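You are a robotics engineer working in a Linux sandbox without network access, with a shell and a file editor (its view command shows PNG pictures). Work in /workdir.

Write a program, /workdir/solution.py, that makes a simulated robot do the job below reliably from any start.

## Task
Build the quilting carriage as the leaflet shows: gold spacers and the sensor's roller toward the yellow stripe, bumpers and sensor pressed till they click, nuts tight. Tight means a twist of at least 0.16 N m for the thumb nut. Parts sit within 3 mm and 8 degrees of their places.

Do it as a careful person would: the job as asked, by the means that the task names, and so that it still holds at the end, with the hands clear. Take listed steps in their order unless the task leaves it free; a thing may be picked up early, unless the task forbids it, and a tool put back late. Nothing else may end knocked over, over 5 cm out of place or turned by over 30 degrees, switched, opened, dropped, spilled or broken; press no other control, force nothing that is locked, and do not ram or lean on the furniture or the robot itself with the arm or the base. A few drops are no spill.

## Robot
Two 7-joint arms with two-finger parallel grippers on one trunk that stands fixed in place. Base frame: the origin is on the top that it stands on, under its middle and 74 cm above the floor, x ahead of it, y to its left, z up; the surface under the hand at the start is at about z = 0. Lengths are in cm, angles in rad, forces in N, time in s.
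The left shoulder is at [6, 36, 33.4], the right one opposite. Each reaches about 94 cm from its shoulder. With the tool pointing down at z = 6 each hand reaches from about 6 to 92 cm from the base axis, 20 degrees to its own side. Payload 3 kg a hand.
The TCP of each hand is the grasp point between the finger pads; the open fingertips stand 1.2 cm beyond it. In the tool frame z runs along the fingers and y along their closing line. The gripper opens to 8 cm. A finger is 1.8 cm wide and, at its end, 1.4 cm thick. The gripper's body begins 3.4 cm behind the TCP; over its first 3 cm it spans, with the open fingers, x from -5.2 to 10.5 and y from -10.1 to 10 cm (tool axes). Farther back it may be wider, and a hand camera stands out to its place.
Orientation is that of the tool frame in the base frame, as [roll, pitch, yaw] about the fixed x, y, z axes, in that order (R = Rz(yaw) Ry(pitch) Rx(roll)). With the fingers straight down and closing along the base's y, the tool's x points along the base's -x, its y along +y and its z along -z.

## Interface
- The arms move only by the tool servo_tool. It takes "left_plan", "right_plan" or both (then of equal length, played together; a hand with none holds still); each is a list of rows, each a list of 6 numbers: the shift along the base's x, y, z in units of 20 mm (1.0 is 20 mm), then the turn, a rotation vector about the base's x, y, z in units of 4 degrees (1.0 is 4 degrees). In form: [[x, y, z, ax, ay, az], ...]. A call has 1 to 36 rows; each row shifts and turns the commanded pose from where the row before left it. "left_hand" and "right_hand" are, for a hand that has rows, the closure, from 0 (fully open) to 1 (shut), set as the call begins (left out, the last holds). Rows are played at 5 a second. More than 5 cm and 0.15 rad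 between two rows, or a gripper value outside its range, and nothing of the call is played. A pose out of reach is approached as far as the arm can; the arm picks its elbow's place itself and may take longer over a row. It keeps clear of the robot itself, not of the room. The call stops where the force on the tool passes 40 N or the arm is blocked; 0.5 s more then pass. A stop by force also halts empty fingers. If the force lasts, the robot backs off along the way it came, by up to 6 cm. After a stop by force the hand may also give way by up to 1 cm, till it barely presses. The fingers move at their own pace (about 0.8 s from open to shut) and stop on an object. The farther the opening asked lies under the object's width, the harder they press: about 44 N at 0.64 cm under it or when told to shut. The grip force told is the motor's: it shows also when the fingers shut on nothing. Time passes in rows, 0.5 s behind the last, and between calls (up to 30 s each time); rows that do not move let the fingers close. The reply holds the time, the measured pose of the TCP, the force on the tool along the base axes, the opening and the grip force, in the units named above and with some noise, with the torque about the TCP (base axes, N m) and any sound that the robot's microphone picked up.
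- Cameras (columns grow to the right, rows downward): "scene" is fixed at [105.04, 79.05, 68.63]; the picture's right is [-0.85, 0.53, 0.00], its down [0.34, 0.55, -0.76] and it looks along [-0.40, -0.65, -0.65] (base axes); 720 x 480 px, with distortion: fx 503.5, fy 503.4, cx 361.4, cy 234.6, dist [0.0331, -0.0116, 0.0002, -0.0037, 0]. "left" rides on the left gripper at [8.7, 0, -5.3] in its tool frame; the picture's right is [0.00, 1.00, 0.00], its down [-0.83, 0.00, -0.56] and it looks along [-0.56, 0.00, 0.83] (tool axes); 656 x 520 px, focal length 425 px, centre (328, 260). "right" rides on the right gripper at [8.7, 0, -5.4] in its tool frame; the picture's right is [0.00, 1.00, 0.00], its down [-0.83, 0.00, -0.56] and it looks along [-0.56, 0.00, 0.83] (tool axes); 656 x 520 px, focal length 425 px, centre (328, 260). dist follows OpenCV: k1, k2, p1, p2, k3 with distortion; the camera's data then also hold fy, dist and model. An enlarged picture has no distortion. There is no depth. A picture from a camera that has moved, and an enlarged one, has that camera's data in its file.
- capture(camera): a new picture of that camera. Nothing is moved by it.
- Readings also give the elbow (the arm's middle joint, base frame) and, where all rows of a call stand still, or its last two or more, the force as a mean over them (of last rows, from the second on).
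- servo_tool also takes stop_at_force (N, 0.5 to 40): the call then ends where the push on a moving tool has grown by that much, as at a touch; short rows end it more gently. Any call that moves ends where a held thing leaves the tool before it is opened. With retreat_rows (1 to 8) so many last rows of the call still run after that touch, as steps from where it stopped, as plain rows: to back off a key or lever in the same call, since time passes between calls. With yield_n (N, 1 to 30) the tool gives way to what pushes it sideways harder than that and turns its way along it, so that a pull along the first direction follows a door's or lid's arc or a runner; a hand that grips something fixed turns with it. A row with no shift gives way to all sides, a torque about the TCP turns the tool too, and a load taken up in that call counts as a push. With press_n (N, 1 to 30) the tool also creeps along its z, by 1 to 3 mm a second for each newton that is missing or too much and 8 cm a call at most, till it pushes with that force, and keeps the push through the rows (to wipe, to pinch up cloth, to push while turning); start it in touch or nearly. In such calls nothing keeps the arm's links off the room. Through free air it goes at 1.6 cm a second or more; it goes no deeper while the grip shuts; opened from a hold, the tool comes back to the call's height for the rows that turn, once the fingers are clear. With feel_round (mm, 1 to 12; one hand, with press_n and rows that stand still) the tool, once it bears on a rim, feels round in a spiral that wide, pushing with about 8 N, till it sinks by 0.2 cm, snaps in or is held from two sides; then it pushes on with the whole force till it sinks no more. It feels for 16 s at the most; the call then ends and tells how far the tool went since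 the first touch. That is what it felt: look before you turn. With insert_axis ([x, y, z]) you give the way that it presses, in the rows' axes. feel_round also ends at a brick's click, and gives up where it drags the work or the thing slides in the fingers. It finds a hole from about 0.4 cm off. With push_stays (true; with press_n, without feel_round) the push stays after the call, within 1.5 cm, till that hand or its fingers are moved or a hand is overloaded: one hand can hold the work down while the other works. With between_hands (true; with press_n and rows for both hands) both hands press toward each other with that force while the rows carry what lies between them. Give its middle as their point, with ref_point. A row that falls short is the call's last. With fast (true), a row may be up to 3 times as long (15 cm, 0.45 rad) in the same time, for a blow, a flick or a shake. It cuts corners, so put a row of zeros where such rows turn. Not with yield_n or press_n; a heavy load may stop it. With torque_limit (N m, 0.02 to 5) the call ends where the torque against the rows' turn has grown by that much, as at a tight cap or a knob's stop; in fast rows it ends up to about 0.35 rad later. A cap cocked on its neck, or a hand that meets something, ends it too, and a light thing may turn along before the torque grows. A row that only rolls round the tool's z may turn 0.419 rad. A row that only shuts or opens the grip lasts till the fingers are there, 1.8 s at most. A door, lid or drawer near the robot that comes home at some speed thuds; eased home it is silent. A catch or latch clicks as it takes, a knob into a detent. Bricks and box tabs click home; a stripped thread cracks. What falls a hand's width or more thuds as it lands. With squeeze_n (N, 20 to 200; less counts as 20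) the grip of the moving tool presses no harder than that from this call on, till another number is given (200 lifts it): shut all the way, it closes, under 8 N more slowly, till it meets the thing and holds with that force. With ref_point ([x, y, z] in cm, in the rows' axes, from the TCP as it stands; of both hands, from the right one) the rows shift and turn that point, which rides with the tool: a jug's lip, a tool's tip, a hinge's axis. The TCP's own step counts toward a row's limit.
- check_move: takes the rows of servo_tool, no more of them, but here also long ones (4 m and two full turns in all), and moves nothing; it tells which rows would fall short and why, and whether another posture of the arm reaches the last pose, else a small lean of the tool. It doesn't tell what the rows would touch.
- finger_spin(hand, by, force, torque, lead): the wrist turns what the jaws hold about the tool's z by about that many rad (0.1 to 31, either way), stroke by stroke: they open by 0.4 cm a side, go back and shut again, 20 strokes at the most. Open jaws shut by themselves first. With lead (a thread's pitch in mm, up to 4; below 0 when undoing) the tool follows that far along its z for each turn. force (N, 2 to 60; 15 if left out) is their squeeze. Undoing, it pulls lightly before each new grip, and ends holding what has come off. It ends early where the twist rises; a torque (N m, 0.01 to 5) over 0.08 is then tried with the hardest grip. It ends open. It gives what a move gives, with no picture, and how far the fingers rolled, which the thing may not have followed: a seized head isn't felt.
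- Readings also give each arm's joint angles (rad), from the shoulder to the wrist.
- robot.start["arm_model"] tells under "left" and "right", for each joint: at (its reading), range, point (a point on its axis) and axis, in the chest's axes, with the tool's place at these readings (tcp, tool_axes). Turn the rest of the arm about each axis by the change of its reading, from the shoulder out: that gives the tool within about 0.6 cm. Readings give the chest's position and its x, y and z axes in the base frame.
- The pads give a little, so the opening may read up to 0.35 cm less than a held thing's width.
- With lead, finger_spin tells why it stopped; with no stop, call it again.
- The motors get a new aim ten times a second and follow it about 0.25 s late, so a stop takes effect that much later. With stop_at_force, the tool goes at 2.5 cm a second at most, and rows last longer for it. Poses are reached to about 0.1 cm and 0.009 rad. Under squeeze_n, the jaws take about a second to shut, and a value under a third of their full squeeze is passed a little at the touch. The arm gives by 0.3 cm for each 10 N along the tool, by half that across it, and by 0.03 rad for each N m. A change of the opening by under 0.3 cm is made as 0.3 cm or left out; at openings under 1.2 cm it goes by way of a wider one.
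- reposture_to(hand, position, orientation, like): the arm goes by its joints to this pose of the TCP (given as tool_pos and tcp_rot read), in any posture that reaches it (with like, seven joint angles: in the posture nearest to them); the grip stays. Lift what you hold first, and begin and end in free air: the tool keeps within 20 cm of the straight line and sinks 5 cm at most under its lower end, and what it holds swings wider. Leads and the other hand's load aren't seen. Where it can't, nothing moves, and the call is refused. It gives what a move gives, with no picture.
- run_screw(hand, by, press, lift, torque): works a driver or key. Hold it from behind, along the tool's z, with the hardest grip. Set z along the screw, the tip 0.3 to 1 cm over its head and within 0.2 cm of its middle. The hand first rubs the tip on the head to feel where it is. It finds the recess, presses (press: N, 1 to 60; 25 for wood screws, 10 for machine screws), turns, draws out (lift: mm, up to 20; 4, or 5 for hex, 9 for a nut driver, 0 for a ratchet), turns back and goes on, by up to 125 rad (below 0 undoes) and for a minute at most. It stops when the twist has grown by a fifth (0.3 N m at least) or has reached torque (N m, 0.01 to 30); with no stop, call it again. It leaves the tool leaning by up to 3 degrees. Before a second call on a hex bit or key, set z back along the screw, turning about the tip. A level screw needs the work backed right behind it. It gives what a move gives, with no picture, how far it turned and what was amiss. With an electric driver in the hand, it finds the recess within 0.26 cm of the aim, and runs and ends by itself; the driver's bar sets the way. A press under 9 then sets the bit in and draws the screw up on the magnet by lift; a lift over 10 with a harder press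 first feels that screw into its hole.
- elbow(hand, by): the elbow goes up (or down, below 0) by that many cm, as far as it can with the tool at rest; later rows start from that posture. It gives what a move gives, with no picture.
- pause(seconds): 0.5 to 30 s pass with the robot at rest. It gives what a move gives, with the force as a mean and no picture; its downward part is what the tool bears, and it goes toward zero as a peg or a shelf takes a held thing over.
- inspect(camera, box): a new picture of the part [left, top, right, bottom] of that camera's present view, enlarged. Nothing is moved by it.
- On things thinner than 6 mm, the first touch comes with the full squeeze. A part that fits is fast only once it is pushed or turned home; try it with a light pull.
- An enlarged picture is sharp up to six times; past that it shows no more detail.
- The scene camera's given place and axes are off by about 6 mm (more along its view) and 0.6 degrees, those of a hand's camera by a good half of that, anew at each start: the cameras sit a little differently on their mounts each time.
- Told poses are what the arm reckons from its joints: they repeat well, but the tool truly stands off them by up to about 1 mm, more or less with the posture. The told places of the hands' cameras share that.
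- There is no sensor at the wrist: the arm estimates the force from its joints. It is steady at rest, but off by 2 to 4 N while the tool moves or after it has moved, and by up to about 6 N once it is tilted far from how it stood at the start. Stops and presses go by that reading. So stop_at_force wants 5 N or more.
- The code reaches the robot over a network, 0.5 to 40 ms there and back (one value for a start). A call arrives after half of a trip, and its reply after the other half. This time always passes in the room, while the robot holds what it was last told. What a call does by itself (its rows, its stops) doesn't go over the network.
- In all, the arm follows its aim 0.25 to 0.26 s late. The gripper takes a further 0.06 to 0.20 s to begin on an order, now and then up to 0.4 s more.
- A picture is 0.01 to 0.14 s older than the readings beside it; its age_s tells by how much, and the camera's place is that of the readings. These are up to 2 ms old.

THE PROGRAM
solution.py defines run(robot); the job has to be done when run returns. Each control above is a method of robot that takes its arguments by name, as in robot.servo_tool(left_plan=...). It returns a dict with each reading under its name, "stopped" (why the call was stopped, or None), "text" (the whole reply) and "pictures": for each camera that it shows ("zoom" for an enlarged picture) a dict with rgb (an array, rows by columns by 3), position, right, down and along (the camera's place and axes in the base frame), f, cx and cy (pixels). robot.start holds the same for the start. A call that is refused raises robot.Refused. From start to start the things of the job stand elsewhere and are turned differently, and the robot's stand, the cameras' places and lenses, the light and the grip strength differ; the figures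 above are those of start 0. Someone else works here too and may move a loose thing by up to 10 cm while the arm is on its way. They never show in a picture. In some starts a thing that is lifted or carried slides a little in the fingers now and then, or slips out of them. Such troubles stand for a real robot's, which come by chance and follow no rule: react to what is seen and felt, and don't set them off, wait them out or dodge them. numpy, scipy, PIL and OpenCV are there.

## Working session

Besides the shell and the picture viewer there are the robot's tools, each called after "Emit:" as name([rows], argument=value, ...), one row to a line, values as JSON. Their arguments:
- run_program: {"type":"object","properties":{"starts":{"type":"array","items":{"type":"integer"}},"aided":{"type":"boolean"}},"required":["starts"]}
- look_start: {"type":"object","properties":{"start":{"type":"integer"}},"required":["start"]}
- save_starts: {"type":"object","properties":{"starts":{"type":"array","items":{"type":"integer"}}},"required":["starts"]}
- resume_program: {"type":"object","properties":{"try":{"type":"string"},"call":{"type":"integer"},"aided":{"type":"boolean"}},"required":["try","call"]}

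Start 0 reads:
time_s: 0.0
left_tool_pos: [53.76, 43.09, 30.52]
left_tcp_rot: [3.141, 0.002, -3.14]
left_ft_force: [0.0, 0.0, 0.0]
left_moment: [0.0, 0.0, 0.0]
left_finger_gap: 7.99
left_gripper_force: 0.0
left_joint angles: [-0.155, -0.162, 0.009, 2.33, 0.003, 0.972, -0.148]
left_elbow: [9.0, 36.4, 65.9]
right_tool_pos: [52.14, -2.63, 34.11]
right_tcp_rot: [3.14, -0.002, -3.141]
right_ft_force: [0.0, 0.0, 0.0]
right_moment: [0.0, 0.0, 0.0]
right_finger_gap: 7.99
right_gripper_force: 0.1
right_joint angles: [0.546, 0.058, 0.08, 1.972, -0.003, 1.112, 0.628]
right_elbow: [14.21, -30.21, 64.49]
chest position: [0.01, -0.0, 33.4]
chest axes: [[1.0, 0.0, 0.0], [0.0, 1.0, 0.0], [0.0, 0.0, 1.0]]
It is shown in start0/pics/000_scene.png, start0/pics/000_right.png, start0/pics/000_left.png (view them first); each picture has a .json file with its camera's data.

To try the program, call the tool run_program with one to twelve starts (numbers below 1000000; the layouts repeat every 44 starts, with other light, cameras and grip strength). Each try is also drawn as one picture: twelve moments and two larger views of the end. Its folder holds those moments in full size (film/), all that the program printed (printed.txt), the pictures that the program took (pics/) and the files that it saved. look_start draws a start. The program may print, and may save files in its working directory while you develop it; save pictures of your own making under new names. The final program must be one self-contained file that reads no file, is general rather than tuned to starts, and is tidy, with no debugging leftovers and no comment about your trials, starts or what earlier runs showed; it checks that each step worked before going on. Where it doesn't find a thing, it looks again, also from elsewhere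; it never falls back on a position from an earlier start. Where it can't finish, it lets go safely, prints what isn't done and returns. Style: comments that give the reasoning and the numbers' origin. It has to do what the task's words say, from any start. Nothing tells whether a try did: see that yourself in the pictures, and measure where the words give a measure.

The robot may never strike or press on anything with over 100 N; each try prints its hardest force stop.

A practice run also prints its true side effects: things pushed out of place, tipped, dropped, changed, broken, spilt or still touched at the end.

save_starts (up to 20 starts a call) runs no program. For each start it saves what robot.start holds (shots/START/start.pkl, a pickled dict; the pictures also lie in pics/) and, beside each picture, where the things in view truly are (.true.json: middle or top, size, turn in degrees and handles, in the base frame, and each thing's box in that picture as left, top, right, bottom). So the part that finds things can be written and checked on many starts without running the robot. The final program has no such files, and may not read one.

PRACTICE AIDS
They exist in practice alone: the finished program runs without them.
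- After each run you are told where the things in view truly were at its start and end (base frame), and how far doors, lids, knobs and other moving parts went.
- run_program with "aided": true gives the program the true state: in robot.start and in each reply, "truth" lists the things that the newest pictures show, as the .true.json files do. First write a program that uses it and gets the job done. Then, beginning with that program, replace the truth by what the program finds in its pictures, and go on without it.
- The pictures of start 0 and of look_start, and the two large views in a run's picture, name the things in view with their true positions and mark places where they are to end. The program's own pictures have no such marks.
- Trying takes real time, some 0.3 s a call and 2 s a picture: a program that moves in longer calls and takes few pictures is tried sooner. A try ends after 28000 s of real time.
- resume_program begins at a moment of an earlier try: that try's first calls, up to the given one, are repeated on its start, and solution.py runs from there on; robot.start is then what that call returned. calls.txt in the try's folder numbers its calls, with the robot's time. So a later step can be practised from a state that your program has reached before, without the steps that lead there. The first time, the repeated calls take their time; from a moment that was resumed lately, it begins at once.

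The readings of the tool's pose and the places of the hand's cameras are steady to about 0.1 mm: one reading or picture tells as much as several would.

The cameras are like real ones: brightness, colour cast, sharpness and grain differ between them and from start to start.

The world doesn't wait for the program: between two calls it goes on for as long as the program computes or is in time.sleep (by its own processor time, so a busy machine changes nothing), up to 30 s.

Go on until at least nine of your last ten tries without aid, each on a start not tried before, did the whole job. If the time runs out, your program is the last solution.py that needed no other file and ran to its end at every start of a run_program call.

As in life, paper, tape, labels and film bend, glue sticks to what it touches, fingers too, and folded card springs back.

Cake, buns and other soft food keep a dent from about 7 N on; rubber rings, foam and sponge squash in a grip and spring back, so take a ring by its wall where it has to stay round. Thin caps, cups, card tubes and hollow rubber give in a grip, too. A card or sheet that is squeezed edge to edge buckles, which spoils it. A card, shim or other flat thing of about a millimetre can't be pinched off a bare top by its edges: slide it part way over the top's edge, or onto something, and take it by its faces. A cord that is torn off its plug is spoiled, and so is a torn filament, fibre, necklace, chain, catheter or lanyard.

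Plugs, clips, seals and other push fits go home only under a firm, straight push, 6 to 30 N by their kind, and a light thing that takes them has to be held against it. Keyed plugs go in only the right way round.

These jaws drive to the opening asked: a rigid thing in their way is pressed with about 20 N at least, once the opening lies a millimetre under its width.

```bash
cd /workdir; ls -laR . | head -50; cat start0/pics/*.json; nproc; free -g
```

```text
.:
total 16
drwxr-xr-x  4 agent agent 4096 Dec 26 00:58 .
drwxr-xr-x 22 root  root  4096 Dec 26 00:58 ..
drwxr-xr-x  2 agent agent 4096 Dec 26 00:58 pics
drwxr-xr-x  3 agent agent 4096 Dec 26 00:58 start0

./pics:
total 8
drwxr-xr-x 2 agent agent 4096 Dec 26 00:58 .
drwxr-xr-x 4 agent agent 4096 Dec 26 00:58 ..

./start0:
total 12
drwxr-xr-x 3 agent agent 4096 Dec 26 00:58 .
drwxr-xr-x 4 agent agent 4096 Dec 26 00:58 ..
drwxr-xr-x 2 agent agent 4096 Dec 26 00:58 pics

./start0/pics:
total 1416
drwxr-xr-x 2 agent agent   4096 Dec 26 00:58 .
drwxr-xr-x 3 agent agent   4096 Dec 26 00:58 ..
-rw-r--r-- 1 agent agent    192 Jan  1  1970 000_left.json
-rw-r--r-- 1 agent agent 450962 Jan  1  1970 000_left.png
-rw-r--r-- 1 agent agent    188 Jan  1  1970 000_right.json
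-rw-r--r-- 1 agent agent 381872 Jan  1  1970 000_right.png
-rw-r--r-- 1 agent agent    275 Jan  1  1970 000_scene.json
-rw-r--r-- 1 agent agent 589520 Jan  1  1970 000_scene.png
{"position": [45.02, 43.09, 35.8], "right": [-0.0016, 1.0, -0.0004], "down": [0.8262, 0.0015, 0.5634], "along": [0.5634, 0.0007, -0.8262], "f": 424.7, "cx": 328.0, "cy": 260.0, "age_s": 0.043}{"position": [43.44, -2.63, 39.53], "right": [0.0, 1.0, 0.0025], "down": [0.8279, -0.0014, 0.5609], "along": [0.5609, 0.002, -0.8279], "f": 424.7, "cx": 328.0, "cy": 260.0, "age_s": 0.042}{"position": [105.04, 79.05, 68.63], "right": [-0.8506, 0.5258, 0.0], "down": [0.3398, 0.5497, -0.7631], "along": [-0.4013, -0.6491, -0.6462], "f": 503.5, "cx": 361.4, "cy": 234.6, "fy": 503.4, "dist": [0.0331, -0.0116, 0.0002, -0.0037, 0], "model": "radial", "age_s": 0.121}2
               total        used        free      shared  buff/cache   available
Mem:               3           0           3           0           0           3
Swap:              0           0           0
```

View /workdir/start0/pics/000_scene.png

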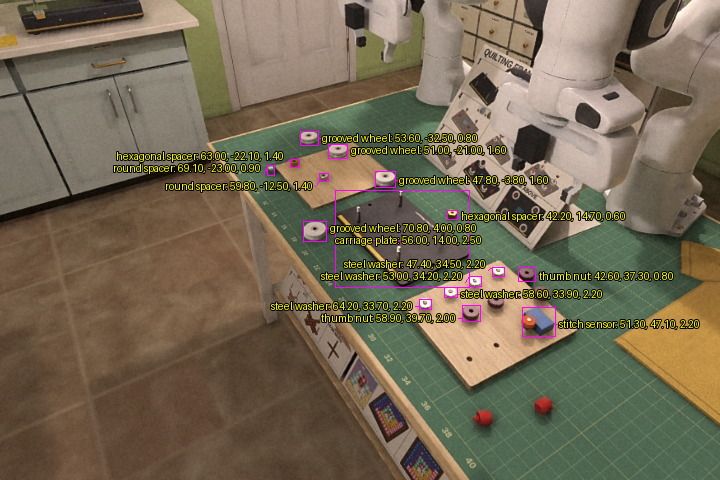

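View /workdir/start0/pics/000_right.png

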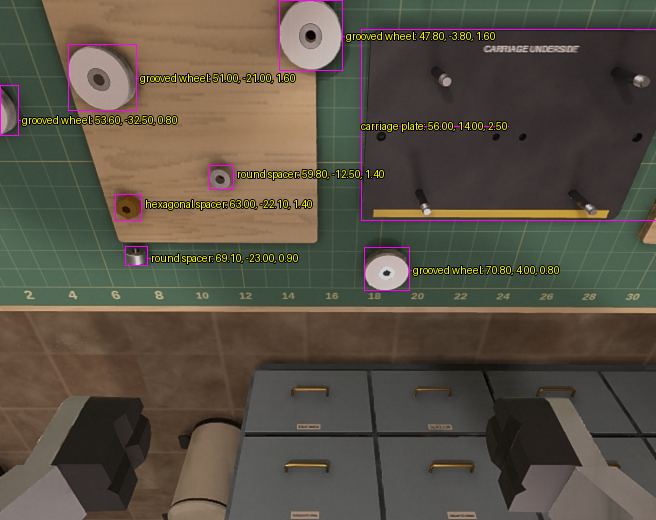

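View /workdir/start0/pics/000_left.png

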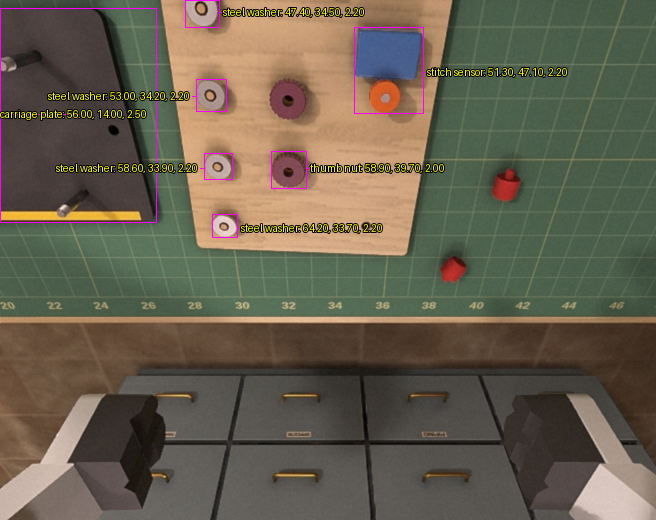

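Emit:
save_starts(starts=[0,1,2,3,4,5,6,7,8,9,10,11,12,13,14,15,16,17,18,19])

```text
shots/0: start.pkl, pics/000_scene.true.json, pics/000_right.true.json, pics/000_left.true.json
shots/1: start.pkl, pics/000_scene.true.json, pics/000_right.true.json, pics/000_left.true.json
shots/2: start.pkl, pics/000_scene.true.json, pics/000_right.true.json, pics/000_left.true.json
shots/3: start.pkl, pics/000_scene.true.json, pics/000_right.true.json, pics/000_left.true.json
shots/4: start.pkl, pics/000_scene.true.json, pics/000_right.true.json, pics/000_left.true.json
shots/5: start.pkl, pics/000_scene.true.json, pics/000_right.true.json, pics/000_left.true.json
shots/6: start.pkl, pics/000_scene.true.json, pics/000_right.true.json, pics/000_left.true.json
shots/7: start.pkl, pics/000_scene.true.json, pics/000_right.true.json, pics/000_left.true.json
shots/8: start.pkl, pics/000_scene.true.json, pics/000_right.true.json, pics/000_left.true.json
shots/9: start.pkl, pics/000_scene.true.json, pics/000_right.true.json, pics/000_left.true.json
shots/10: start.pkl, pics/000_scene.true.json, pics/000_right.true.json, pics/000_left.true.json
shots/11: start.pkl, pics/000_scene.true.json, pics/000_right.true.json, pics/000_left.true.json
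shots/12: start.pkl, pics/000_scene.true.json, pics/000_right.true.json, pics/000_left.true.json
shots/13: start.pkl, pics/000_scene.true.json, pics/000_right.true.json, pics/000_left.true.json
shots/14: start.pkl, pics/000_scene.true.json, pics/000_right.true.json, pics/000_left.true.json
shots/15: start.pkl, pics/000_scene.true.json, pics/000_right.true.json, pics/000_left.true.json
shots/16: start.pkl, pics/000_scene.true.json, pics/000_right.true.json, pics/000_left.true.json
shots/17: start.pkl, pics/000_scene.true.json, pics/000_right.true.json, pics/000_left.true.json
shots/18: start.pkl, pics/000_scene.true.json, pics/000_right.true.json, pics/000_left.true.json
shots/19: start.pkl, pics/000_scene.true.json, pics/000_right.true.json, pics/000_left.true.json
```

Emit:
look_start(start=1)

```text
time_s: 0.0
left_tool_pos: [50.98, 43.73, 26.96]
left_tcp_rot: [3.141, 0.0, 3.142]
left_ft_force: [0.0, 0.0, 0.0]
left_moment: [0.0, 0.0, 0.0]
left_finger_gap: 8.0
left_gripper_force: 0.1
left_joint angles: [-0.199, -0.19, 0.03, 2.457, 0.007, 0.873, -0.175]
left_elbow: [8.12, 36.2, 66.0]
right_tool_pos: [59.93, 0.98, 26.65]
right_tcp_rot: [3.14, 0.002, 3.14]
right_ft_force: [0.0, 0.0, 0.0]
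right_moment: [0.0, 0.0, 0.0]
right_finger_gap: 8.0
right_gripper_force: 0.1
right_joint angles: [0.52, 0.377, 0.091, 1.728, -0.038, 1.037, 0.627]
right_elbow: [22.42, -25.79, 59.69]
chest position: [0.01, -0.01, 33.4]
chest axes: [[1.0, 0.0004, 0.0], [-0.0004, 1.0, 0.0], [0.0, 0.0, 1.0]]
pictures: runs/002_start1/pics/000_scene.png, runs/002_start1/pics/000_right.png, runs/002_start1/pics/000_left.png
```

```bash
cd /workdir; ls shots/0 shots/0/pics; cat shots/0/pics/000_scene.true.json; python3 -c "
import pickle
d=pickle.load(open('shots/0/start.pkl','rb'))
for k,v in d.items():
    if k=='pictures':
        for c,p in v.items(): print(c,{a:(b.shape if a=='rgb' else b) for a,b in p.items()})
    else: print(k,repr(v))
"; python3 -c "import cv2,scipy,numpy,sys;print(cv2.__version__,scipy.__version__,numpy.__version__,sys.version)"; pip list 2>/dev/null
```

```text
shots/0:
pics
start.pkl

shots/0/pics:
000_left.json
000_left.png
000_left.true.json
000_right.json
000_right.png
000_right.true.json
000_scene.json
000_scene.png
000_scene.true.json
{"time_s": 0.0, "things": [{"name": "carriage plate", "centre": [56.0, 14.0, 2.5], "size": [26.0, 17.0, 5.1], "yaw": 90.0, "tilt": 0, "foot_top_z": [0.0, 5.1], "box": [335, 190, 469, 287]}, {"name": "hexagonal spacer", "centre": [42.2, 14.7, 0.6], "size": [2.0, 2.3, 1.2], "yaw": -71.0, "tilt": 0, "foot_top_z": [0.0, 1.2], "box": [447, 210, 457, 219]}, {"name": "steel washer", "centre": [64.2, 33.7, 2.2], "size": [2.2, 2.2, 0.3], "yaw": 87.0, "tilt": 0, "foot_top_z": [2.0, 2.3], "box": [419, 299, 431, 309]}, {"name": "grooved wheel", "centre": [51.0, -21.0, 1.6], "size": [4.8, 4.8, 1.6], "yaw": 90.0, "tilt": 0, "foot_top_z": [0.8, 2.4], "box": [328, 144, 347, 158]}, {"name": "hexagonal spacer", "centre": [63.0, -22.1, 1.4], "size":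 [2.0, 2.3, 1.2], "yaw": 141.0, "tilt": 0, "foot_top_z": [0.8, 2.0], "box": [290, 159, 299, 167]}, {"name": "grooved wheel", "centre": [70.8, 4.0, 0.8], "size": [4.8, 4.8, 1.6], "yaw": -47.0, "tilt": 0, "foot_top_z": [0.0, 1.6], "box": [303, 221, 326, 241]}, {"name": "steel washer", "centre": [58.6, 33.9, 2.2], "size": [2.2, 2.2, 0.3], "yaw": 87.0, "tilt": 0, "foot_top_z": [2.0, 2.3], "box": [444, 287, 457, 297]}, {"name": "round spacer", "centre": [69.1, -23.0, 0.9], "size": [2.0, 2.0, 1.2], "yaw": 84.0, "tilt": 90, "foot_top_z": [-0.4, 2.2], "box": [267, 165, 274, 175]}, {"name": "steel washer", "centre": [53.0, 34.2, 2.2], "size": [2.2, 2.2, 0.3], "yaw": 87.0, "tilt": 0, "foot_top_z": [2.0, 2.3], "box": [469, 276, 481, 286]}, {"name": "grooved wheel", "centre": [53.6, -32.5, 0.8], "size": [4.8, 4.8, 1.6], "yaw": 52.0, "tilt": 0, "foot_top_z": [0.0, 1.6], "box": [300, 131, 318, 145]}, {"name": "round spacer", "centre": [59.8, -12.5, 1.4], "size": [2.0, 2.0, 1.2], "yaw": -15.0, "tilt": 0, "foot_top_z": [0.8, 2.0], "box": [319, 173, 328, 181]}, {"name": "grooved wheel", "centre": [47.8, -3.8, 1.6], "size": [4.8, 4.8, 1.6], "yaw": 157.0, "tilt": 0, "foot_top_z": [0.8, 2.4], "box": [375, 171, 395, 187]}, {"name": "steel washer", "centre": [47.4, 34.5, 2.2], "size": [2.2, 2.2, 0.3], "yaw": 87.0, "tilt": 0, "foot_top_z": [2.0, 2.3], "box": [492, 267, 504, 276]}, {"name": "thumb nut", "centre": [42.6, 37.3, 0.8], "size": [2.7, 2.7, 1.6], "yaw": -53.0, "tilt": 0, "foot_top_z": [0.0, 1.6], "box": [518, 267, 535, 281]}, {"name": "stitch sensor", "centre": [51.3, 47.1, 2.2], "size": [4.4, 5.2, 3.4], "yaw": 87.0, "tilt": 0, "foot_top_z": [0.5, 3.9], "box": [522, 307, 555, 336]}, {"name": "thumb nut", "centre": [58.9, 39.7, 2.0], "size": [2.7, 2.7, 1.6], "yaw": 87.0, "tilt": 0, "foot_top_z":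 [1.2, 2.8], "box": [462, 305, 480, 321]}]}stopped None
text 'time_s: 0.0\nleft_tool_pos: [53.76, 43.09, 30.52]\nleft_tcp_rot: [3.141, 0.002, -3.14]\nleft_ft_force: [0.0, 0.0, 0.0]\nleft_moment: [0.0, 0.0, 0.0]\nleft_finger_gap: 7.99\nleft_gripper_force: 0.0\nleft_joint angles: [-0.155, -0.162, 0.009, 2.33, 0.003, 0.972, -0.148]\nleft_elbow: [9.0, 36.4, 65.9]\nright_tool_pos: [52.14, -2.63, 34.11]\nright_tcp_rot: [3.14, -0.002, -3.141]\nright_ft_force: [0.0, 0.0, 0.0]\nright_moment: [0.0, 0.0, 0.0]\nright_finger_gap: 7.99\nright_gripper_force: 0.1\nright_joint angles: [0.546, 0.058, 0.08, 1.972, -0.003, 1.112, 0.628]\nright_elbow: [14.21, -30.21, 64.49]\nchest position: [0.01, -0.0, 33.4]\nchest axes: [[1.0, 0.0, 0.0], [0.0, 1.0, 0.0], [0.0, 0.0, 1.0]]'
time_s 0.0
left_tool_pos [53.76, 43.09, 30.52]
left_tcp_rot [3.141, 0.002, -3.14]
left_ft_force [0.0, 0.0, 0.0]
left_moment [0.0, 0.0, 0.0]
left_finger_gap 7.99
left_gripper_force 0.0
left_joint angles [-0.155, -0.162, 0.009, 2.33, 0.003, 0.972, -0.148]
left_elbow [9.0, 36.4, 65.9]
right_tool_pos [52.14, -2.63, 34.11]
right_tcp_rot [3.14, -0.002, -3.141]
right_ft_force [0.0, 0.0, 0.0]
right_moment [0.0, 0.0, 0.0]
right_finger_gap 7.99
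right_gripper_force 0.1
right_joint angles [0.546, 0.058, 0.08, 1.972, -0.003, 1.112, 0.628]
right_elbow [14.21, -30.21, 64.49]
chest position [0.01, -0.0, 33.4]
chest axes [[1.0, 0.0, 0.0], [0.0, 1.0, 0.0], [0.0, 0.0, 1.0]]
scene {'position': array([105.04,  79.05,  68.63]), 'right': array([-0.8506,  0.5258,  0.    ]), 'down': array([ 0.3398,  0.5497, -0.7631]), 'along': array([-0.4013, -0.6491, -0.6462]), 'f': 503.5, 'cx': 361.4, 'cy': 234.6, 'fy': 503.4, 'dist': array([ 0.0331, -0.0116,  0.0002, -0.0037,  0.    ]), 'model': 'radial', 'age_s': 0.121, 'rgb': (480, 720, 3)}
right {'position': array([43.44, -2.63, 39.53]), 'right': array([0.    , 1.    , 0.0025]), 'down': array([ 0.8279, -0.0014,  0.5609]), 'along': array([ 0.5609,  0.002 , -0.8279]), 'f': 424.7, 'cx': 328.0, 'cy': 260.0, 'age_s': 0.042, 'rgb': (520, 656, 3)}
left {'position': array([45.02, 43.09, 35.8 ]), 'right': array([-1.6e-03,  1.0e+00, -4.0e-04]), 'down': array([0.8262, 0.0015, 0.5634]), 'along': array([ 5.634e-01,  7.000e-04, -8.262e-01]), 'f': 424.7, 'cx': 328.0, 'cy': 260.0, 'age_s': 0.043, 'rgb': (520, 656, 3)}
arm_model {'left': {'at': [-0.15568, -0.16284, 0.0082, 2.32984, 0.00279, 0.9725, -0.14835], 'range': [[-2.86234, 2.86234], [-1.72788, 1.72788], [-2.86234, 2.86234], [0.10472, 3.03687], [-2.86234, 2.86234], [-0.57596, 3.12414], [-3.64774, 2.07694]], 'point': [[6.0, 36.0, 0.0], [6.0, 36.0, 0.0], [0.94, 35.21, 31.19], [8.99, 36.4, 32.52], [45.0, 41.78, 17.78], [45.0, 41.78, 17.78], [53.73, 43.08, 7.1]], 'axis': [[0.0, 0.0, -1.0], [-0.1551, 0.9879, 0.0], [0.1601, 0.0251, -0.9868], [-0.1472, 0.9891, 0.0013], [-0.8183, -0.1225, 0.5616], [-0.1488, 0.9889, -0.0011], [-0.0021, 0.0008, 1.0]], 'slides': [False, False, False, False, False, False, False], 'tcp': [53.75, 43.07, -2.9], 'tool_axes': [[-1.0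, -0.001, -0.0021], [-0.001, 1.0, -0.0008], [0.0021, -0.0008, -1.0]]}, 'right': {'at': [0.54629, 0.05794, 0.08098, 1.97257, -0.00297, 1.11108, 0.62902], 'range': [[-2.86234, 2.86234], [-1.72788, 1.72788], [-2.86234, 2.86234], [0.10472, 3.03687], [-2.86234, 2.86234], [-0.57596, 3.12414], [-3.64774, 2.07694]], 'point': [[6.0, -36.0, 0.0], [6.0, -36.0, 0.0], [7.56, -35.05, 31.55], [14.23, -30.22, 31.07], [45.03, -7.84, 21.44], [45.03, -7.84, 21.44], [52.14, -2.64, 10.74]], 'axis': [[0.0, 0.0, 1.0], [-0.5195, 0.8545, 0.0], [0.0494, 0.0301, 0.9983], [-0.5868, 0.8097, 0.0047], [0.7245, 0.5276, -0.4435], [-0.5878, 0.809, 0.0021], [-0.0011, 0.0018, -1.0]], 'slides': [False, False, False, False, False, False, False], 'tcp': [52.13, -2.63, 0.74], 'tool_axes': [[-1.0, 0.0007, 0.0011], [0.0007, 1.0, 0.0018], [-0.0011, 0.0018, -1.0]]}}
4.12.0 1.16.1 2.3.5 3.13.15 (main, Aug  5 2026, 12:25:43) [GCC 15.3.0]
```

View /workdir/runs/002_start1/pics/000_scene.png

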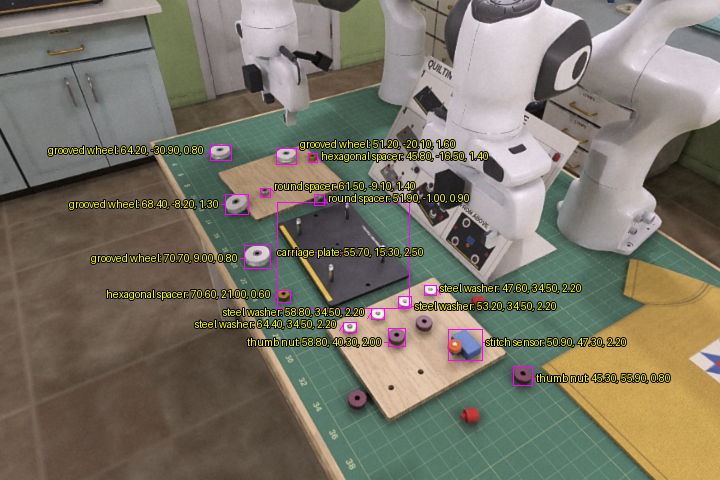

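Emit:
save_starts(starts=[20,21,22,23,24,25,26,27,28,29,30,31,32,33,34,35,36,37,38,39])

```text
shots/20: start.pkl, pics/000_scene.true.json, pics/000_right.true.json, pics/000_left.true.json
shots/21: start.pkl, pics/000_scene.true.json, pics/000_right.true.json, pics/000_left.true.json
shots/22: start.pkl, pics/000_scene.true.json, pics/000_right.true.json, pics/000_left.true.json
shots/23: start.pkl, pics/000_scene.true.json, pics/000_right.true.json, pics/000_left.true.json
shots/24: start.pkl, pics/000_scene.true.json, pics/000_right.true.json, pics/000_left.true.json
shots/25: start.pkl, pics/000_scene.true.json, pics/000_right.true.json, pics/000_left.true.json
shots/26: start.pkl, pics/000_scene.true.json, pics/000_right.true.json, pics/000_left.true.json
shots/27: start.pkl, pics/000_scene.true.json, pics/000_right.true.json, pics/000_left.true.json
shots/28: start.pkl, pics/000_scene.true.json, pics/000_right.true.json, pics/000_left.true.json
shots/29: start.pkl, pics/000_scene.true.json, pics/000_right.true.json, pics/000_left.true.json
shots/30: start.pkl, pics/000_scene.true.json, pics/000_right.true.json, pics/000_left.true.json
shots/31: start.pkl, pics/000_scene.true.json, pics/000_right.true.json, pics/000_left.true.json
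shots/32: start.pkl, pics/000_scene.true.json, pics/000_right.true.json, pics/000_left.true.json
shots/33: start.pkl, pics/000_scene.true.json, pics/000_right.true.json, pics/000_left.true.json
shots/34: start.pkl, pics/000_scene.true.json, pics/000_right.true.json, pics/000_left.true.json
shots/35: start.pkl, pics/000_scene.true.json, pics/000_right.true.json, pics/000_left.true.json
shots/36: start.pkl, pics/000_scene.true.json, pics/000_right.true.json, pics/000_left.true.json
shots/37: start.pkl, pics/000_scene.true.json, pics/000_right.true.json, pics/000_left.true.json
shots/38: start.pkl, pics/000_scene.true.json, pics/000_right.true.json, pics/000_left.true.json
shots/39: start.pkl, pics/000_scene.true.json, pics/000_right.true.json, pics/000_left.true.json
```

Emit:
save_starts(starts=[40,41,42,43,44,45])

```text
shots/40: start.pkl, pics/000_scene.true.json, pics/000_right.true.json, pics/000_left.true.json
shots/41: start.pkl, pics/000_scene.true.json, pics/000_right.true.json, pics/000_left.true.json
shots/42: start.pkl, pics/000_scene.true.json, pics/000_right.true.json, pics/000_left.true.json
shots/43: start.pkl, pics/000_scene.true.json, pics/000_right.true.json, pics/000_left.true.json
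shots/44: start.pkl, pics/000_scene.true.json, pics/000_right.true.json, pics/000_left.true.json
shots/45: start.pkl, pics/000_scene.true.json, pics/000_right.true.json, pics/000_left.true.json
```

```bash
cd /workdir; cat > solution.py <<'EOF'
import numpy as np
from scipy.spatial.transform import Rotation as Rot
def pose(r,h):
    return np.array(r[h+'_tool_pos']), Rot.from_euler('xyz', r[h+'_tcp_rot'])
def go(robot,r,h,p,R,**k):
    p0,R0=pose(r,h)
    d=np.array(p)-p0; w=(R*R0.inv()).as_rotvec()
    n=int(max(1,np.ceil(np.linalg.norm(d)/3),np.ceil(np.linalg.norm(w)/0.12)))
    row=list(d/n/2)+list(np.degrees(w)/n/4)
    return robot.servo_tool(**{h+'_plan':[row]*n},**k)
DOWN=Rot.from_euler('xyz',[np.pi,0,np.pi])
def run(robot):
    r=robot.start
    r=go(robot,r,'left',[40,70,35],DOWN)
    print(r['text'], list(r['pictures']), list(r))
    r2=robot.capture(camera='scene'); print(list(r2), r2['text'])
    r2=robot.inspect(camera='scene',box=[420,30,620,260]); print(r2['text'], {k:v for k,v in r2['pictures']['zoom'].items() if k!='rgb'})
    robot.inspect(camera='scene',box=[440,40,560,140])
    robot.inspect(camera='scene',box=[430,120,550,220])
    robot.inspect(camera='scene',box=[490,150,610,250])
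    robot.inspect(camera='scene',box=[500,70,620,170])
    r=go(robot,r,'right',[55,10,25],Rot.from_euler('y',0.0)*DOWN)
    r=go(robot,r,'right',[52,12,22],Rot.from_euler('y',1.35)*DOWN)
    print(r['text'])
    robot.capture(camera='right')
EOF
```

```text
(no output)
```

Emit:
run_program(starts=[0])

```text
start 0: the program ran to its end; ended at 7 s after 10 calls; force stops 0; side effects: none; picture: runs/005_start0/film.png
truly, at the start (base frame, cm): carriage plate middle [56.0, 14.0, 2.5], turned 90.0 degrees; hexagonal spacer middle [42.2, 14.7, 0.6], turned -71.0 degrees; steel washer middle [64.2, 33.7, 2.2], turned 87.0 degrees; grooved wheel middle [51.0, -21.0, 1.6], turned 90.0 degrees; hexagonal spacer middle [63.0, -22.1, 1.4], turned 141.0 degrees; grooved wheel middle [70.8, 4.0, 0.8], turned -47.0 degrees; steel washer middle [58.6, 33.9, 2.2], turned 87.0 degrees; round spacer middle [69.1, -23.0, 0.9], turned 84.0 degrees; steel washer middle [53.0, 34.2, 2.2], turned 87.0 degrees; grooved wheel middle [53.6, -32.5, 0.8], turned 52.0 degrees; round spacer middle [59.8, -12.5, 1.4], turned -15.0 degrees; grooved wheel middle [47.8, -3.8, 1.6], turned 157.0 degrees; steel washer middle [47.4, 34.5, 2.2], turned 87.0 degrees; thumb nut middle [42.6, 37.3, 0.8], turned -53.0 degrees; stitch sensor middle [51.3, 47.1, 2.2], turned 87.0 degrees; thumb nut middle [58.9, 39.7, 2.0], turned 87.0 degrees
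truly, at the end (base frame, cm): carriage plate middle [56.0, 14.0, 2.5], turned 90.0 degrees; hexagonal spacer middle [42.2, 14.7, 0.6], turned -71.0 degrees; steel washer middle [64.2, 33.7, 2.2], turned 87.0 degrees; grooved wheel middle [51.0, -21.0, 1.6], turned 90.0 degrees; hexagonal spacer middle [63.0, -22.1, 1.4], turned 141.0 degrees; grooved wheel middle [70.8, 4.0, 0.8], turned -47.0 degrees; steel washer middle [58.6, 33.9, 2.2], turned 87.0 degrees; round spacer middle [69.1, -23.0, 0.9], turned 84.0 degrees; steel washer middle [53.0, 34.2, 2.2], turned 87.0 degrees; grooved wheel middle [53.6, -32.5, 0.8], turned 52.0 degrees; round spacer middle [59.8, -12.5, 1.4], turned -15.0 degrees; grooved wheel middle [47.8, -3.8, 1.6], turned 157.0 degrees; steel washer middle [47.4, 34.5, 2.2], turned 87.0 degrees; thumb nut middle [42.6, 37.3, 0.8], turned -53.0 degrees; stitch sensor middle [51.3, 47.1, 2.2], turned 87.0 degrees; thumb nut middle [58.9, 39.7, 2.0], turned 87.0 degrees
time_s: 2.8
left_tool_pos: [40.01, 70.04, 34.95]
left_tcp_rot: [-3.14, 0.003, 3.141]
left_ft_force: [-1.2, -1.0, -0.2]
left_moment: [0.22, -0.17, -0.05]
left_finger_gap: 7.99
left_gripper_force: 0.1
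left_joint angles: [-0.4, -0.227, -0.365, 2.26, -0.087, 1.094, -0.717]
left_elbow: [5.2, 38.89, 65.9]
right_tool_pos: [52.14, -2.63, 34.11]
right_tcp_rot: [3.14, -0.002, -3.141]
right_ft_force: [0.2, -0.1, -0.1]
right_moment: [0.0, 0.09, -0.02]
right_finger_gap: 7.99
right_gripper_force: 0.1
right_joint angles: [0.546, 0.058, 0.08, 1.972, -0.003, 1.11, 0.628]
right_elbow: [14.21, -30.21, 64.49]
left joints allow a turn about the tool's z of: [2.967, -2.793]
chest position: [0.01, -0.0, 33.4]
chest axes: [[1.0, 0.0001, 0.0], [-0.0001, 1.0, 0.0], [0.0, 0.0, 1.0]] [] ['stopped', 'text', 'time_s', 'left_tool_pos', 'left_tcp_rot', 'left_ft_force', 'left_moment', 'left_finger_gap', 'left_gripper_force', 'left_joint angles', 'left_elbow', 'right_tool_pos', 'right_tcp_rot', 'right_ft_force', 'right_moment', 'right_finger_gap', 'right_gripper_force', 'right_joint angles', 'right_elbow', "left joints allow a turn about the tool's z of", 'chest position', 'chest axes', 'pictures']
['stopped', 'text', 'taken', 'pictures'] taken
2.10 times; it has an f, cx and cy of its own {'position': array([105.04,  79.05,  68.63]), 'right': array([-0.8506,  0.5258,  0.    ]), 'down': array([ 0.3398,  0.5497, -0.7631]), 'along': array([-0.4013, -0.6491, -0.6462]), 'f': 1059.2, 'cx': 26.9, 'cy': 428.5, 'age_s': 0.09}
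time_s: 6.9
left_tool_pos: [40.01, 70.04, 34.98]
left_tcp_rot: [3.141, 0.002, -3.14]
left_ft_force: [-1.0, -1.1, -0.3]
left_moment: [0.25, -0.11, -0.08]
left_finger_gap: 7.99
left_gripper_force: 0.1
left_joint angles: [-0.401, -0.229, -0.365, 2.262, -0.089, 1.094, -0.714]
left_elbow: [5.18, 38.81, 65.89]
right_tool_pos: [52.91, 11.22, 23.07]
right_tcp_rot: [3.138, -0.866, -3.14]
right_ft_force: [0.6, 0.6, 0.5]
right_moment: [0.07, 0.32, -0.12]
right_finger_gap: 7.99
right_gripper_force: 0.0
right_joint angles: [0.532, 1.236, 0.312, 0.438, 0.298, 2.145, 0.82]
right_elbow: [32.61, -17.29, 36.39]
right hand out of reach, approached as far as the arm can: row 9 (row 9: the arm is stretched; short by 0.3 cm and 0.105 rad)
right joints allow a turn about the tool's z of: [1.222, -4.538]
chest position: [0.01, -0.0, 33.4]
chest axes: [[1.0, 0.0, 0.0], [0.0, 1.0, 0.0], [0.0, 0.0, 1.0]]
```

```bash
cd /workdir; ls runs/005_start0 runs/005_start0/*; cat runs/005_start0/calls.txt
```

```text
runs/005_start0/calls.txt
runs/005_start0/film.png
runs/005_start0/printed.txt
runs/005_start0/solution.py

runs/005_start0:
calls.txt
film
film.png
pics
printed.txt
solution.py

runs/005_start0/film:
00_0s.png
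01_0s.png
02_0s.png
03_3s.png
04_3s.png
05_3s.png
06_3s.png
07_3s.png
08_3s.png
09_7s.png
10_7s.png
11_7s.png

runs/005_start0/pics:
000_left.json
000_left.png
000_right.json
000_right.png
000_scene.json
000_scene.png
002_scene.json
002_scene.png
003_zoom.json
003_zoom.png
004_zoom.json
004_zoom.png
005_zoom.json
005_zoom.png
006_zoom.json
006_zoom.png
007_zoom.json
007_zoom.png
010_right.json
010_right.png
1 2.8 s servo_tool
2 2.8 s capture
3 2.8 s inspect
4 2.8 s inspect
5 2.8 s inspect
6 2.8 s inspect
7 2.8 s inspect
8 4.5 s servo_tool
9 6.9 s servo_tool
10 6.9 s capture
```

View /workdir/runs/005_start0/film.png

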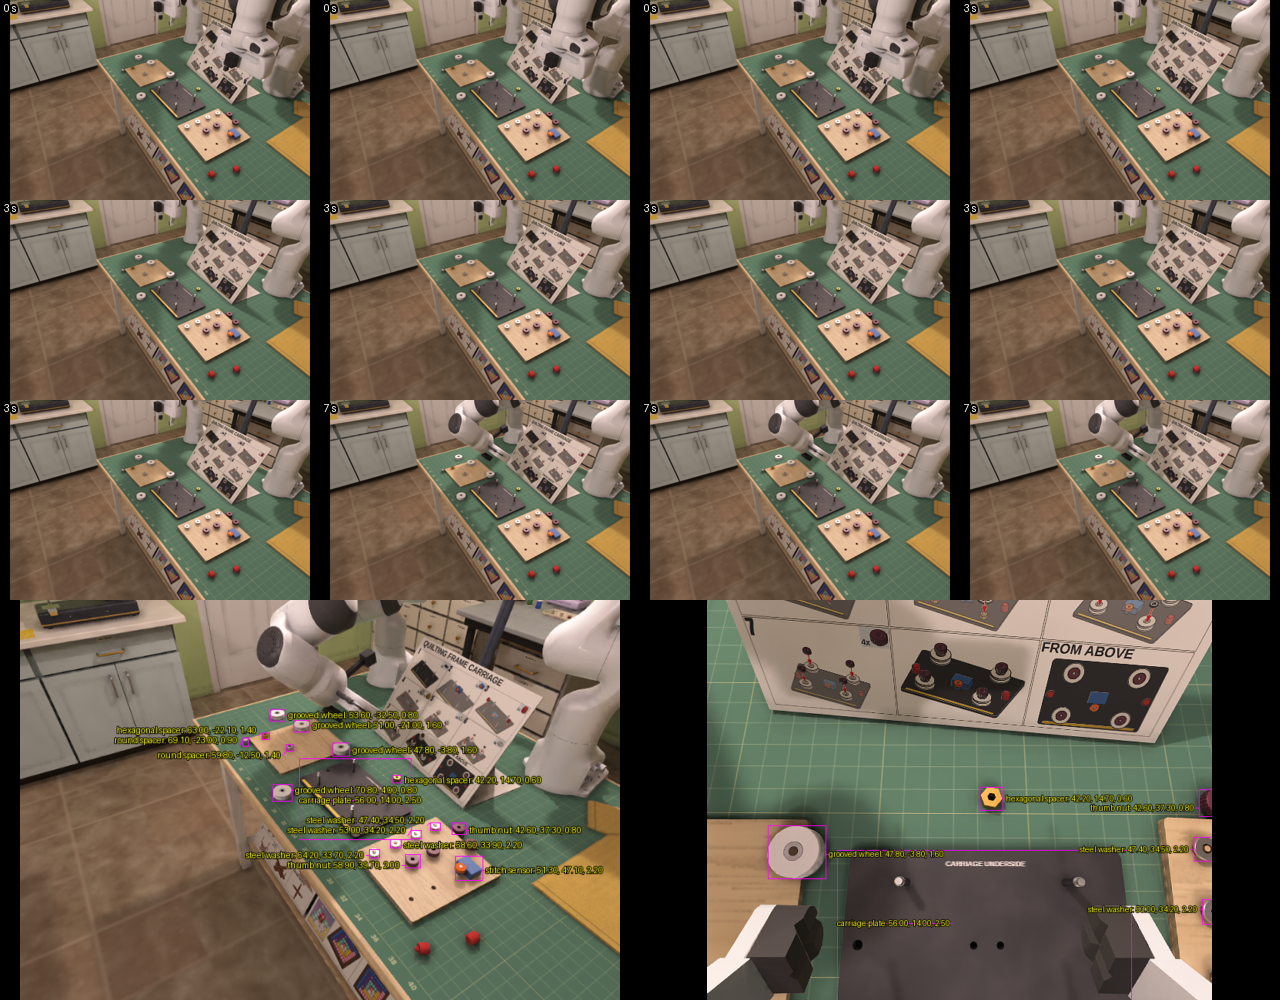

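```bash
cd /workdir; cat > solution.py <<'EOF'
import numpy as np
from scipy.spatial.transform import Rotation as Rot
def pose(r,h):
    return np.array(r[h+'_tool_pos']), Rot.from_euler('xyz', r[h+'_tcp_rot'])
def go(robot,r,h,p,R,**k):
    p0,R0=pose(r,h)
    d=np.array(p)-p0; w=(R*R0.inv()).as_rotvec()
    n=int(max(1,np.ceil(np.linalg.norm(d)/3),np.ceil(np.linalg.norm(w)/0.12)))
    row=list(d/n/2)+list(np.degrees(w)/n/4)
    return robot.servo_tool(**{h+'_plan':[row]*n},**k)
DOWN=Rot.from_euler('xyz',[np.pi,0,np.pi])
def run(robot):
    r=robot.start
    r=go(robot,r,'left',[40,70,35],DOWN)
    r=go(robot,r,'right',[52,10,38],DOWN)
    r=go(robot,r,'right',[52,10,38],Rot.from_euler('z',1.5)*DOWN)
    print(r['text'])
    r=go(robot,r,'right',[52,10,38],Rot.from_euler('z',3.0)*DOWN)
    print(r['text'])
    r=go(robot,r,'right',[50,12,36],Rot.from_euler('y',0.2)*Rot.from_euler('z',3.0)*DOWN)
    print(r['text'])
    robot.capture(camera='right')
    for i in range(3):
        for j in range(3):
            robot.inspect(camera='right',box=[100+j*140,30+i*110,100+j*140+180,30+i*110+143])
EOF
```

```text
(no output)
```

Emit:
run_program(starts=[0])

```text
start 0: the program ran to its end; ended at 11 s after 15 calls; force stops 0; side effects: none; picture: runs/006_start0/film.png
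truly, at the start (base frame, cm): carriage plate middle [56.0, 14.0, 2.5], turned 90.0 degrees; hexagonal spacer middle [42.2, 14.7, 0.6], turned -71.0 degrees; steel washer middle [64.2, 33.7, 2.2], turned 87.0 degrees; grooved wheel middle [51.0, -21.0, 1.6], turned 90.0 degrees; hexagonal spacer middle [63.0, -22.1, 1.4], turned 141.0 degrees; grooved wheel middle [70.8, 4.0, 0.8], turned -47.0 degrees; steel washer middle [58.6, 33.9, 2.2], turned 87.0 degrees; round spacer middle [69.1, -23.0, 0.9], turned 84.0 degrees; steel washer middle [53.0, 34.2, 2.2], turned 87.0 degrees; grooved wheel middle [53.6, -32.5, 0.8], turned 52.0 degrees; round spacer middle [59.8, -12.5, 1.4], turned -15.0 degrees; grooved wheel middle [47.8, -3.8, 1.6], turned 157.0 degrees; steel washer middle [47.4, 34.5, 2.2], turned 87.0 degrees; thumb nut middle [42.6, 37.3, 0.8], turned -53.0 degrees; stitch sensor middle [51.3, 47.1, 2.2], turned 87.0 degrees; thumb nut middle [58.9, 39.7, 2.0], turned 87.0 degrees
truly, at the end (base frame, cm): carriage plate middle [56.0, 14.0, 2.5], turned 90.0 degrees; hexagonal spacer middle [42.2, 14.7, 0.6], turned -71.0 degrees; steel washer middle [64.2, 33.7, 2.2], turned 87.0 degrees; grooved wheel middle [51.0, -21.0, 1.6], turned 90.0 degrees; hexagonal spacer middle [63.0, -22.1, 1.4], turned 141.0 degrees; grooved wheel middle [70.8, 4.0, 0.8], turned -47.0 degrees; steel washer middle [58.6, 33.9, 2.2], turned 87.0 degrees; round spacer middle [69.1, -23.0, 0.9], turned 84.0 degrees; steel washer middle [53.0, 34.2, 2.2], turned 87.0 degrees; grooved wheel middle [53.6, -32.5, 0.8], turned 52.0 degrees; round spacer middle [59.8, -12.5, 1.4], turned -15.0 degrees; grooved wheel middle [47.8, -3.8, 1.6], turned 157.0 degrees; steel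 washer middle [47.4, 34.5, 2.2], turned 87.0 degrees; thumb nut middle [42.6, 37.3, 0.8], turned -53.0 degrees; stitch sensor middle [51.3, 47.1, 2.2], turned 87.0 degrees; thumb nut middle [58.9, 39.7, 2.0], turned 87.0 degrees
time_s: 7.4
left_tool_pos: [40.0, 70.02, 34.97]
left_tcp_rot: [3.141, 0.002, -3.14]
left_ft_force: [-0.6, -0.3, -0.1]
left_moment: [0.12, -0.03, -0.01]
left_finger_gap: 7.99
left_gripper_force: 0.1
left_joint angles: [-0.401, -0.229, -0.365, 2.262, -0.089, 1.094, -0.714]
left_elbow: [5.18, 38.81, 65.89]
right_tool_pos: [52.03, 9.93, 37.92]
right_tcp_rot: [-3.14, 0.002, -1.639]
right_ft_force: [1.0, 0.3, 1.8]
right_moment: [0.12, 0.22, -0.02]
right_finger_gap: 7.99
right_gripper_force: 0.0
right_joint angles: [0.511, 0.304, 0.319, 1.56, -0.098, 1.292, -0.658]
right_elbow: [19.51, -25.39, 61.19]
right joints allow a turn about the tool's z of: [2.793, -3.316]
chest position: [0.01, -0.0, 33.4]
chest axes: [[1.0, 0.0, 0.0], [0.0, 1.0, 0.0], [0.0, 0.0, 1.0]]
time_s: 10.5
left_tool_pos: [40.0, 70.02, 34.97]
left_tcp_rot: [3.141, 0.002, -3.14]
left_ft_force: [-0.4, -0.3, -0.2]
left_moment: [0.16, 0.0, -0.03]
left_finger_gap: 7.99
left_gripper_force: 0.0
left_joint angles: [-0.401, -0.229, -0.365, 2.262, -0.089, 1.094, -0.714]
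left_elbow: [5.18, 38.81, 65.89]
right_tool_pos: [51.99, 10.0, 38.02]
right_tcp_rot: [-3.142, -0.002, -0.145]
right_ft_force: [0.9, 1.1, 0.5]
right_moment: [-0.14, 0.06, 0.02]
right_finger_gap: 7.99
right_gripper_force: 0.1
right_joint angles: [0.37, 0.325, 0.49, 1.555, -0.159, 1.3, -2.115]
right_elbow: [20.4, -26.22, 61.0]
right joints allow a turn about the tool's z of: [4.189, -1.571]
chest position: [0.01, -0.0, 33.4]
chest axes: [[1.0, 0.0, 0.0], [0.0, 1.0, 0.0], [0.0, 0.0, 1.0]]
time_s: 11.4
left_tool_pos: [40.0, 70.02, 34.97]
left_tcp_rot: [3.141, 0.002, -3.14]
left_ft_force: [-0.4, -0.3, -0.3]
left_moment: [0.17, 0.0, -0.06]
left_finger_gap: 7.99
left_gripper_force: 0.1
left_joint angles: [-0.401, -0.229, -0.365, 2.262, -0.091, 1.093, -0.714]
left_elbow: [5.18, 38.81, 65.89]
right_tool_pos: [49.98, 12.0, 36.02]
right_tcp_rot: [3.117, 0.201, -0.143]
right_ft_force: [-0.7, 1.3, 0.6]
right_moment: [-0.15, 0.01, -0.03]
right_finger_gap: 7.99
right_gripper_force: 0.0
right_joint angles: [0.382, 0.447, 0.517, 1.424, -0.059, 1.452, -2.121]
right_elbow: [23.2, -24.7, 58.81]
right joints allow a turn about the tool's z of: [4.363, -1.571]
chest position: [0.01, -0.0, 33.4]
chest axes: [[1.0, 0.0, 0.0], [0.0, 1.0, 0.0], [0.0, 0.0, 1.0]]
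```

```bash
cd /workdir; ls runs/006_start0/pics; python3 -c "
from PIL import Image
import glob
fs=sorted(glob.glob('runs/006_start0/pics/*zoom.png'))
ims=[Image.open(f) for f in fs]
print(ims[0].size)
w,h=ims[0].size
M=Image.new('RGB',(3*w,3*h))
for i,im in enumerate(ims): M.paste(im,((i%3)*w,(i//3)*h))
M.save('pics/leaf.png')
"
```

```text
000_left.json
000_left.png
000_right.json
000_right.png
000_scene.json
000_scene.png
007_right.json
007_right.png
008_zoom.json
008_zoom.png
009_zoom.json
009_zoom.png
010_zoom.json
010_zoom.png
011_zoom.json
011_zoom.png
012_zoom.json
012_zoom.png
013_zoom.json
013_zoom.png
014_zoom.json
014_zoom.png
015_zoom.json
015_zoom.png
016_zoom.json
016_zoom.png
(656, 520)
```

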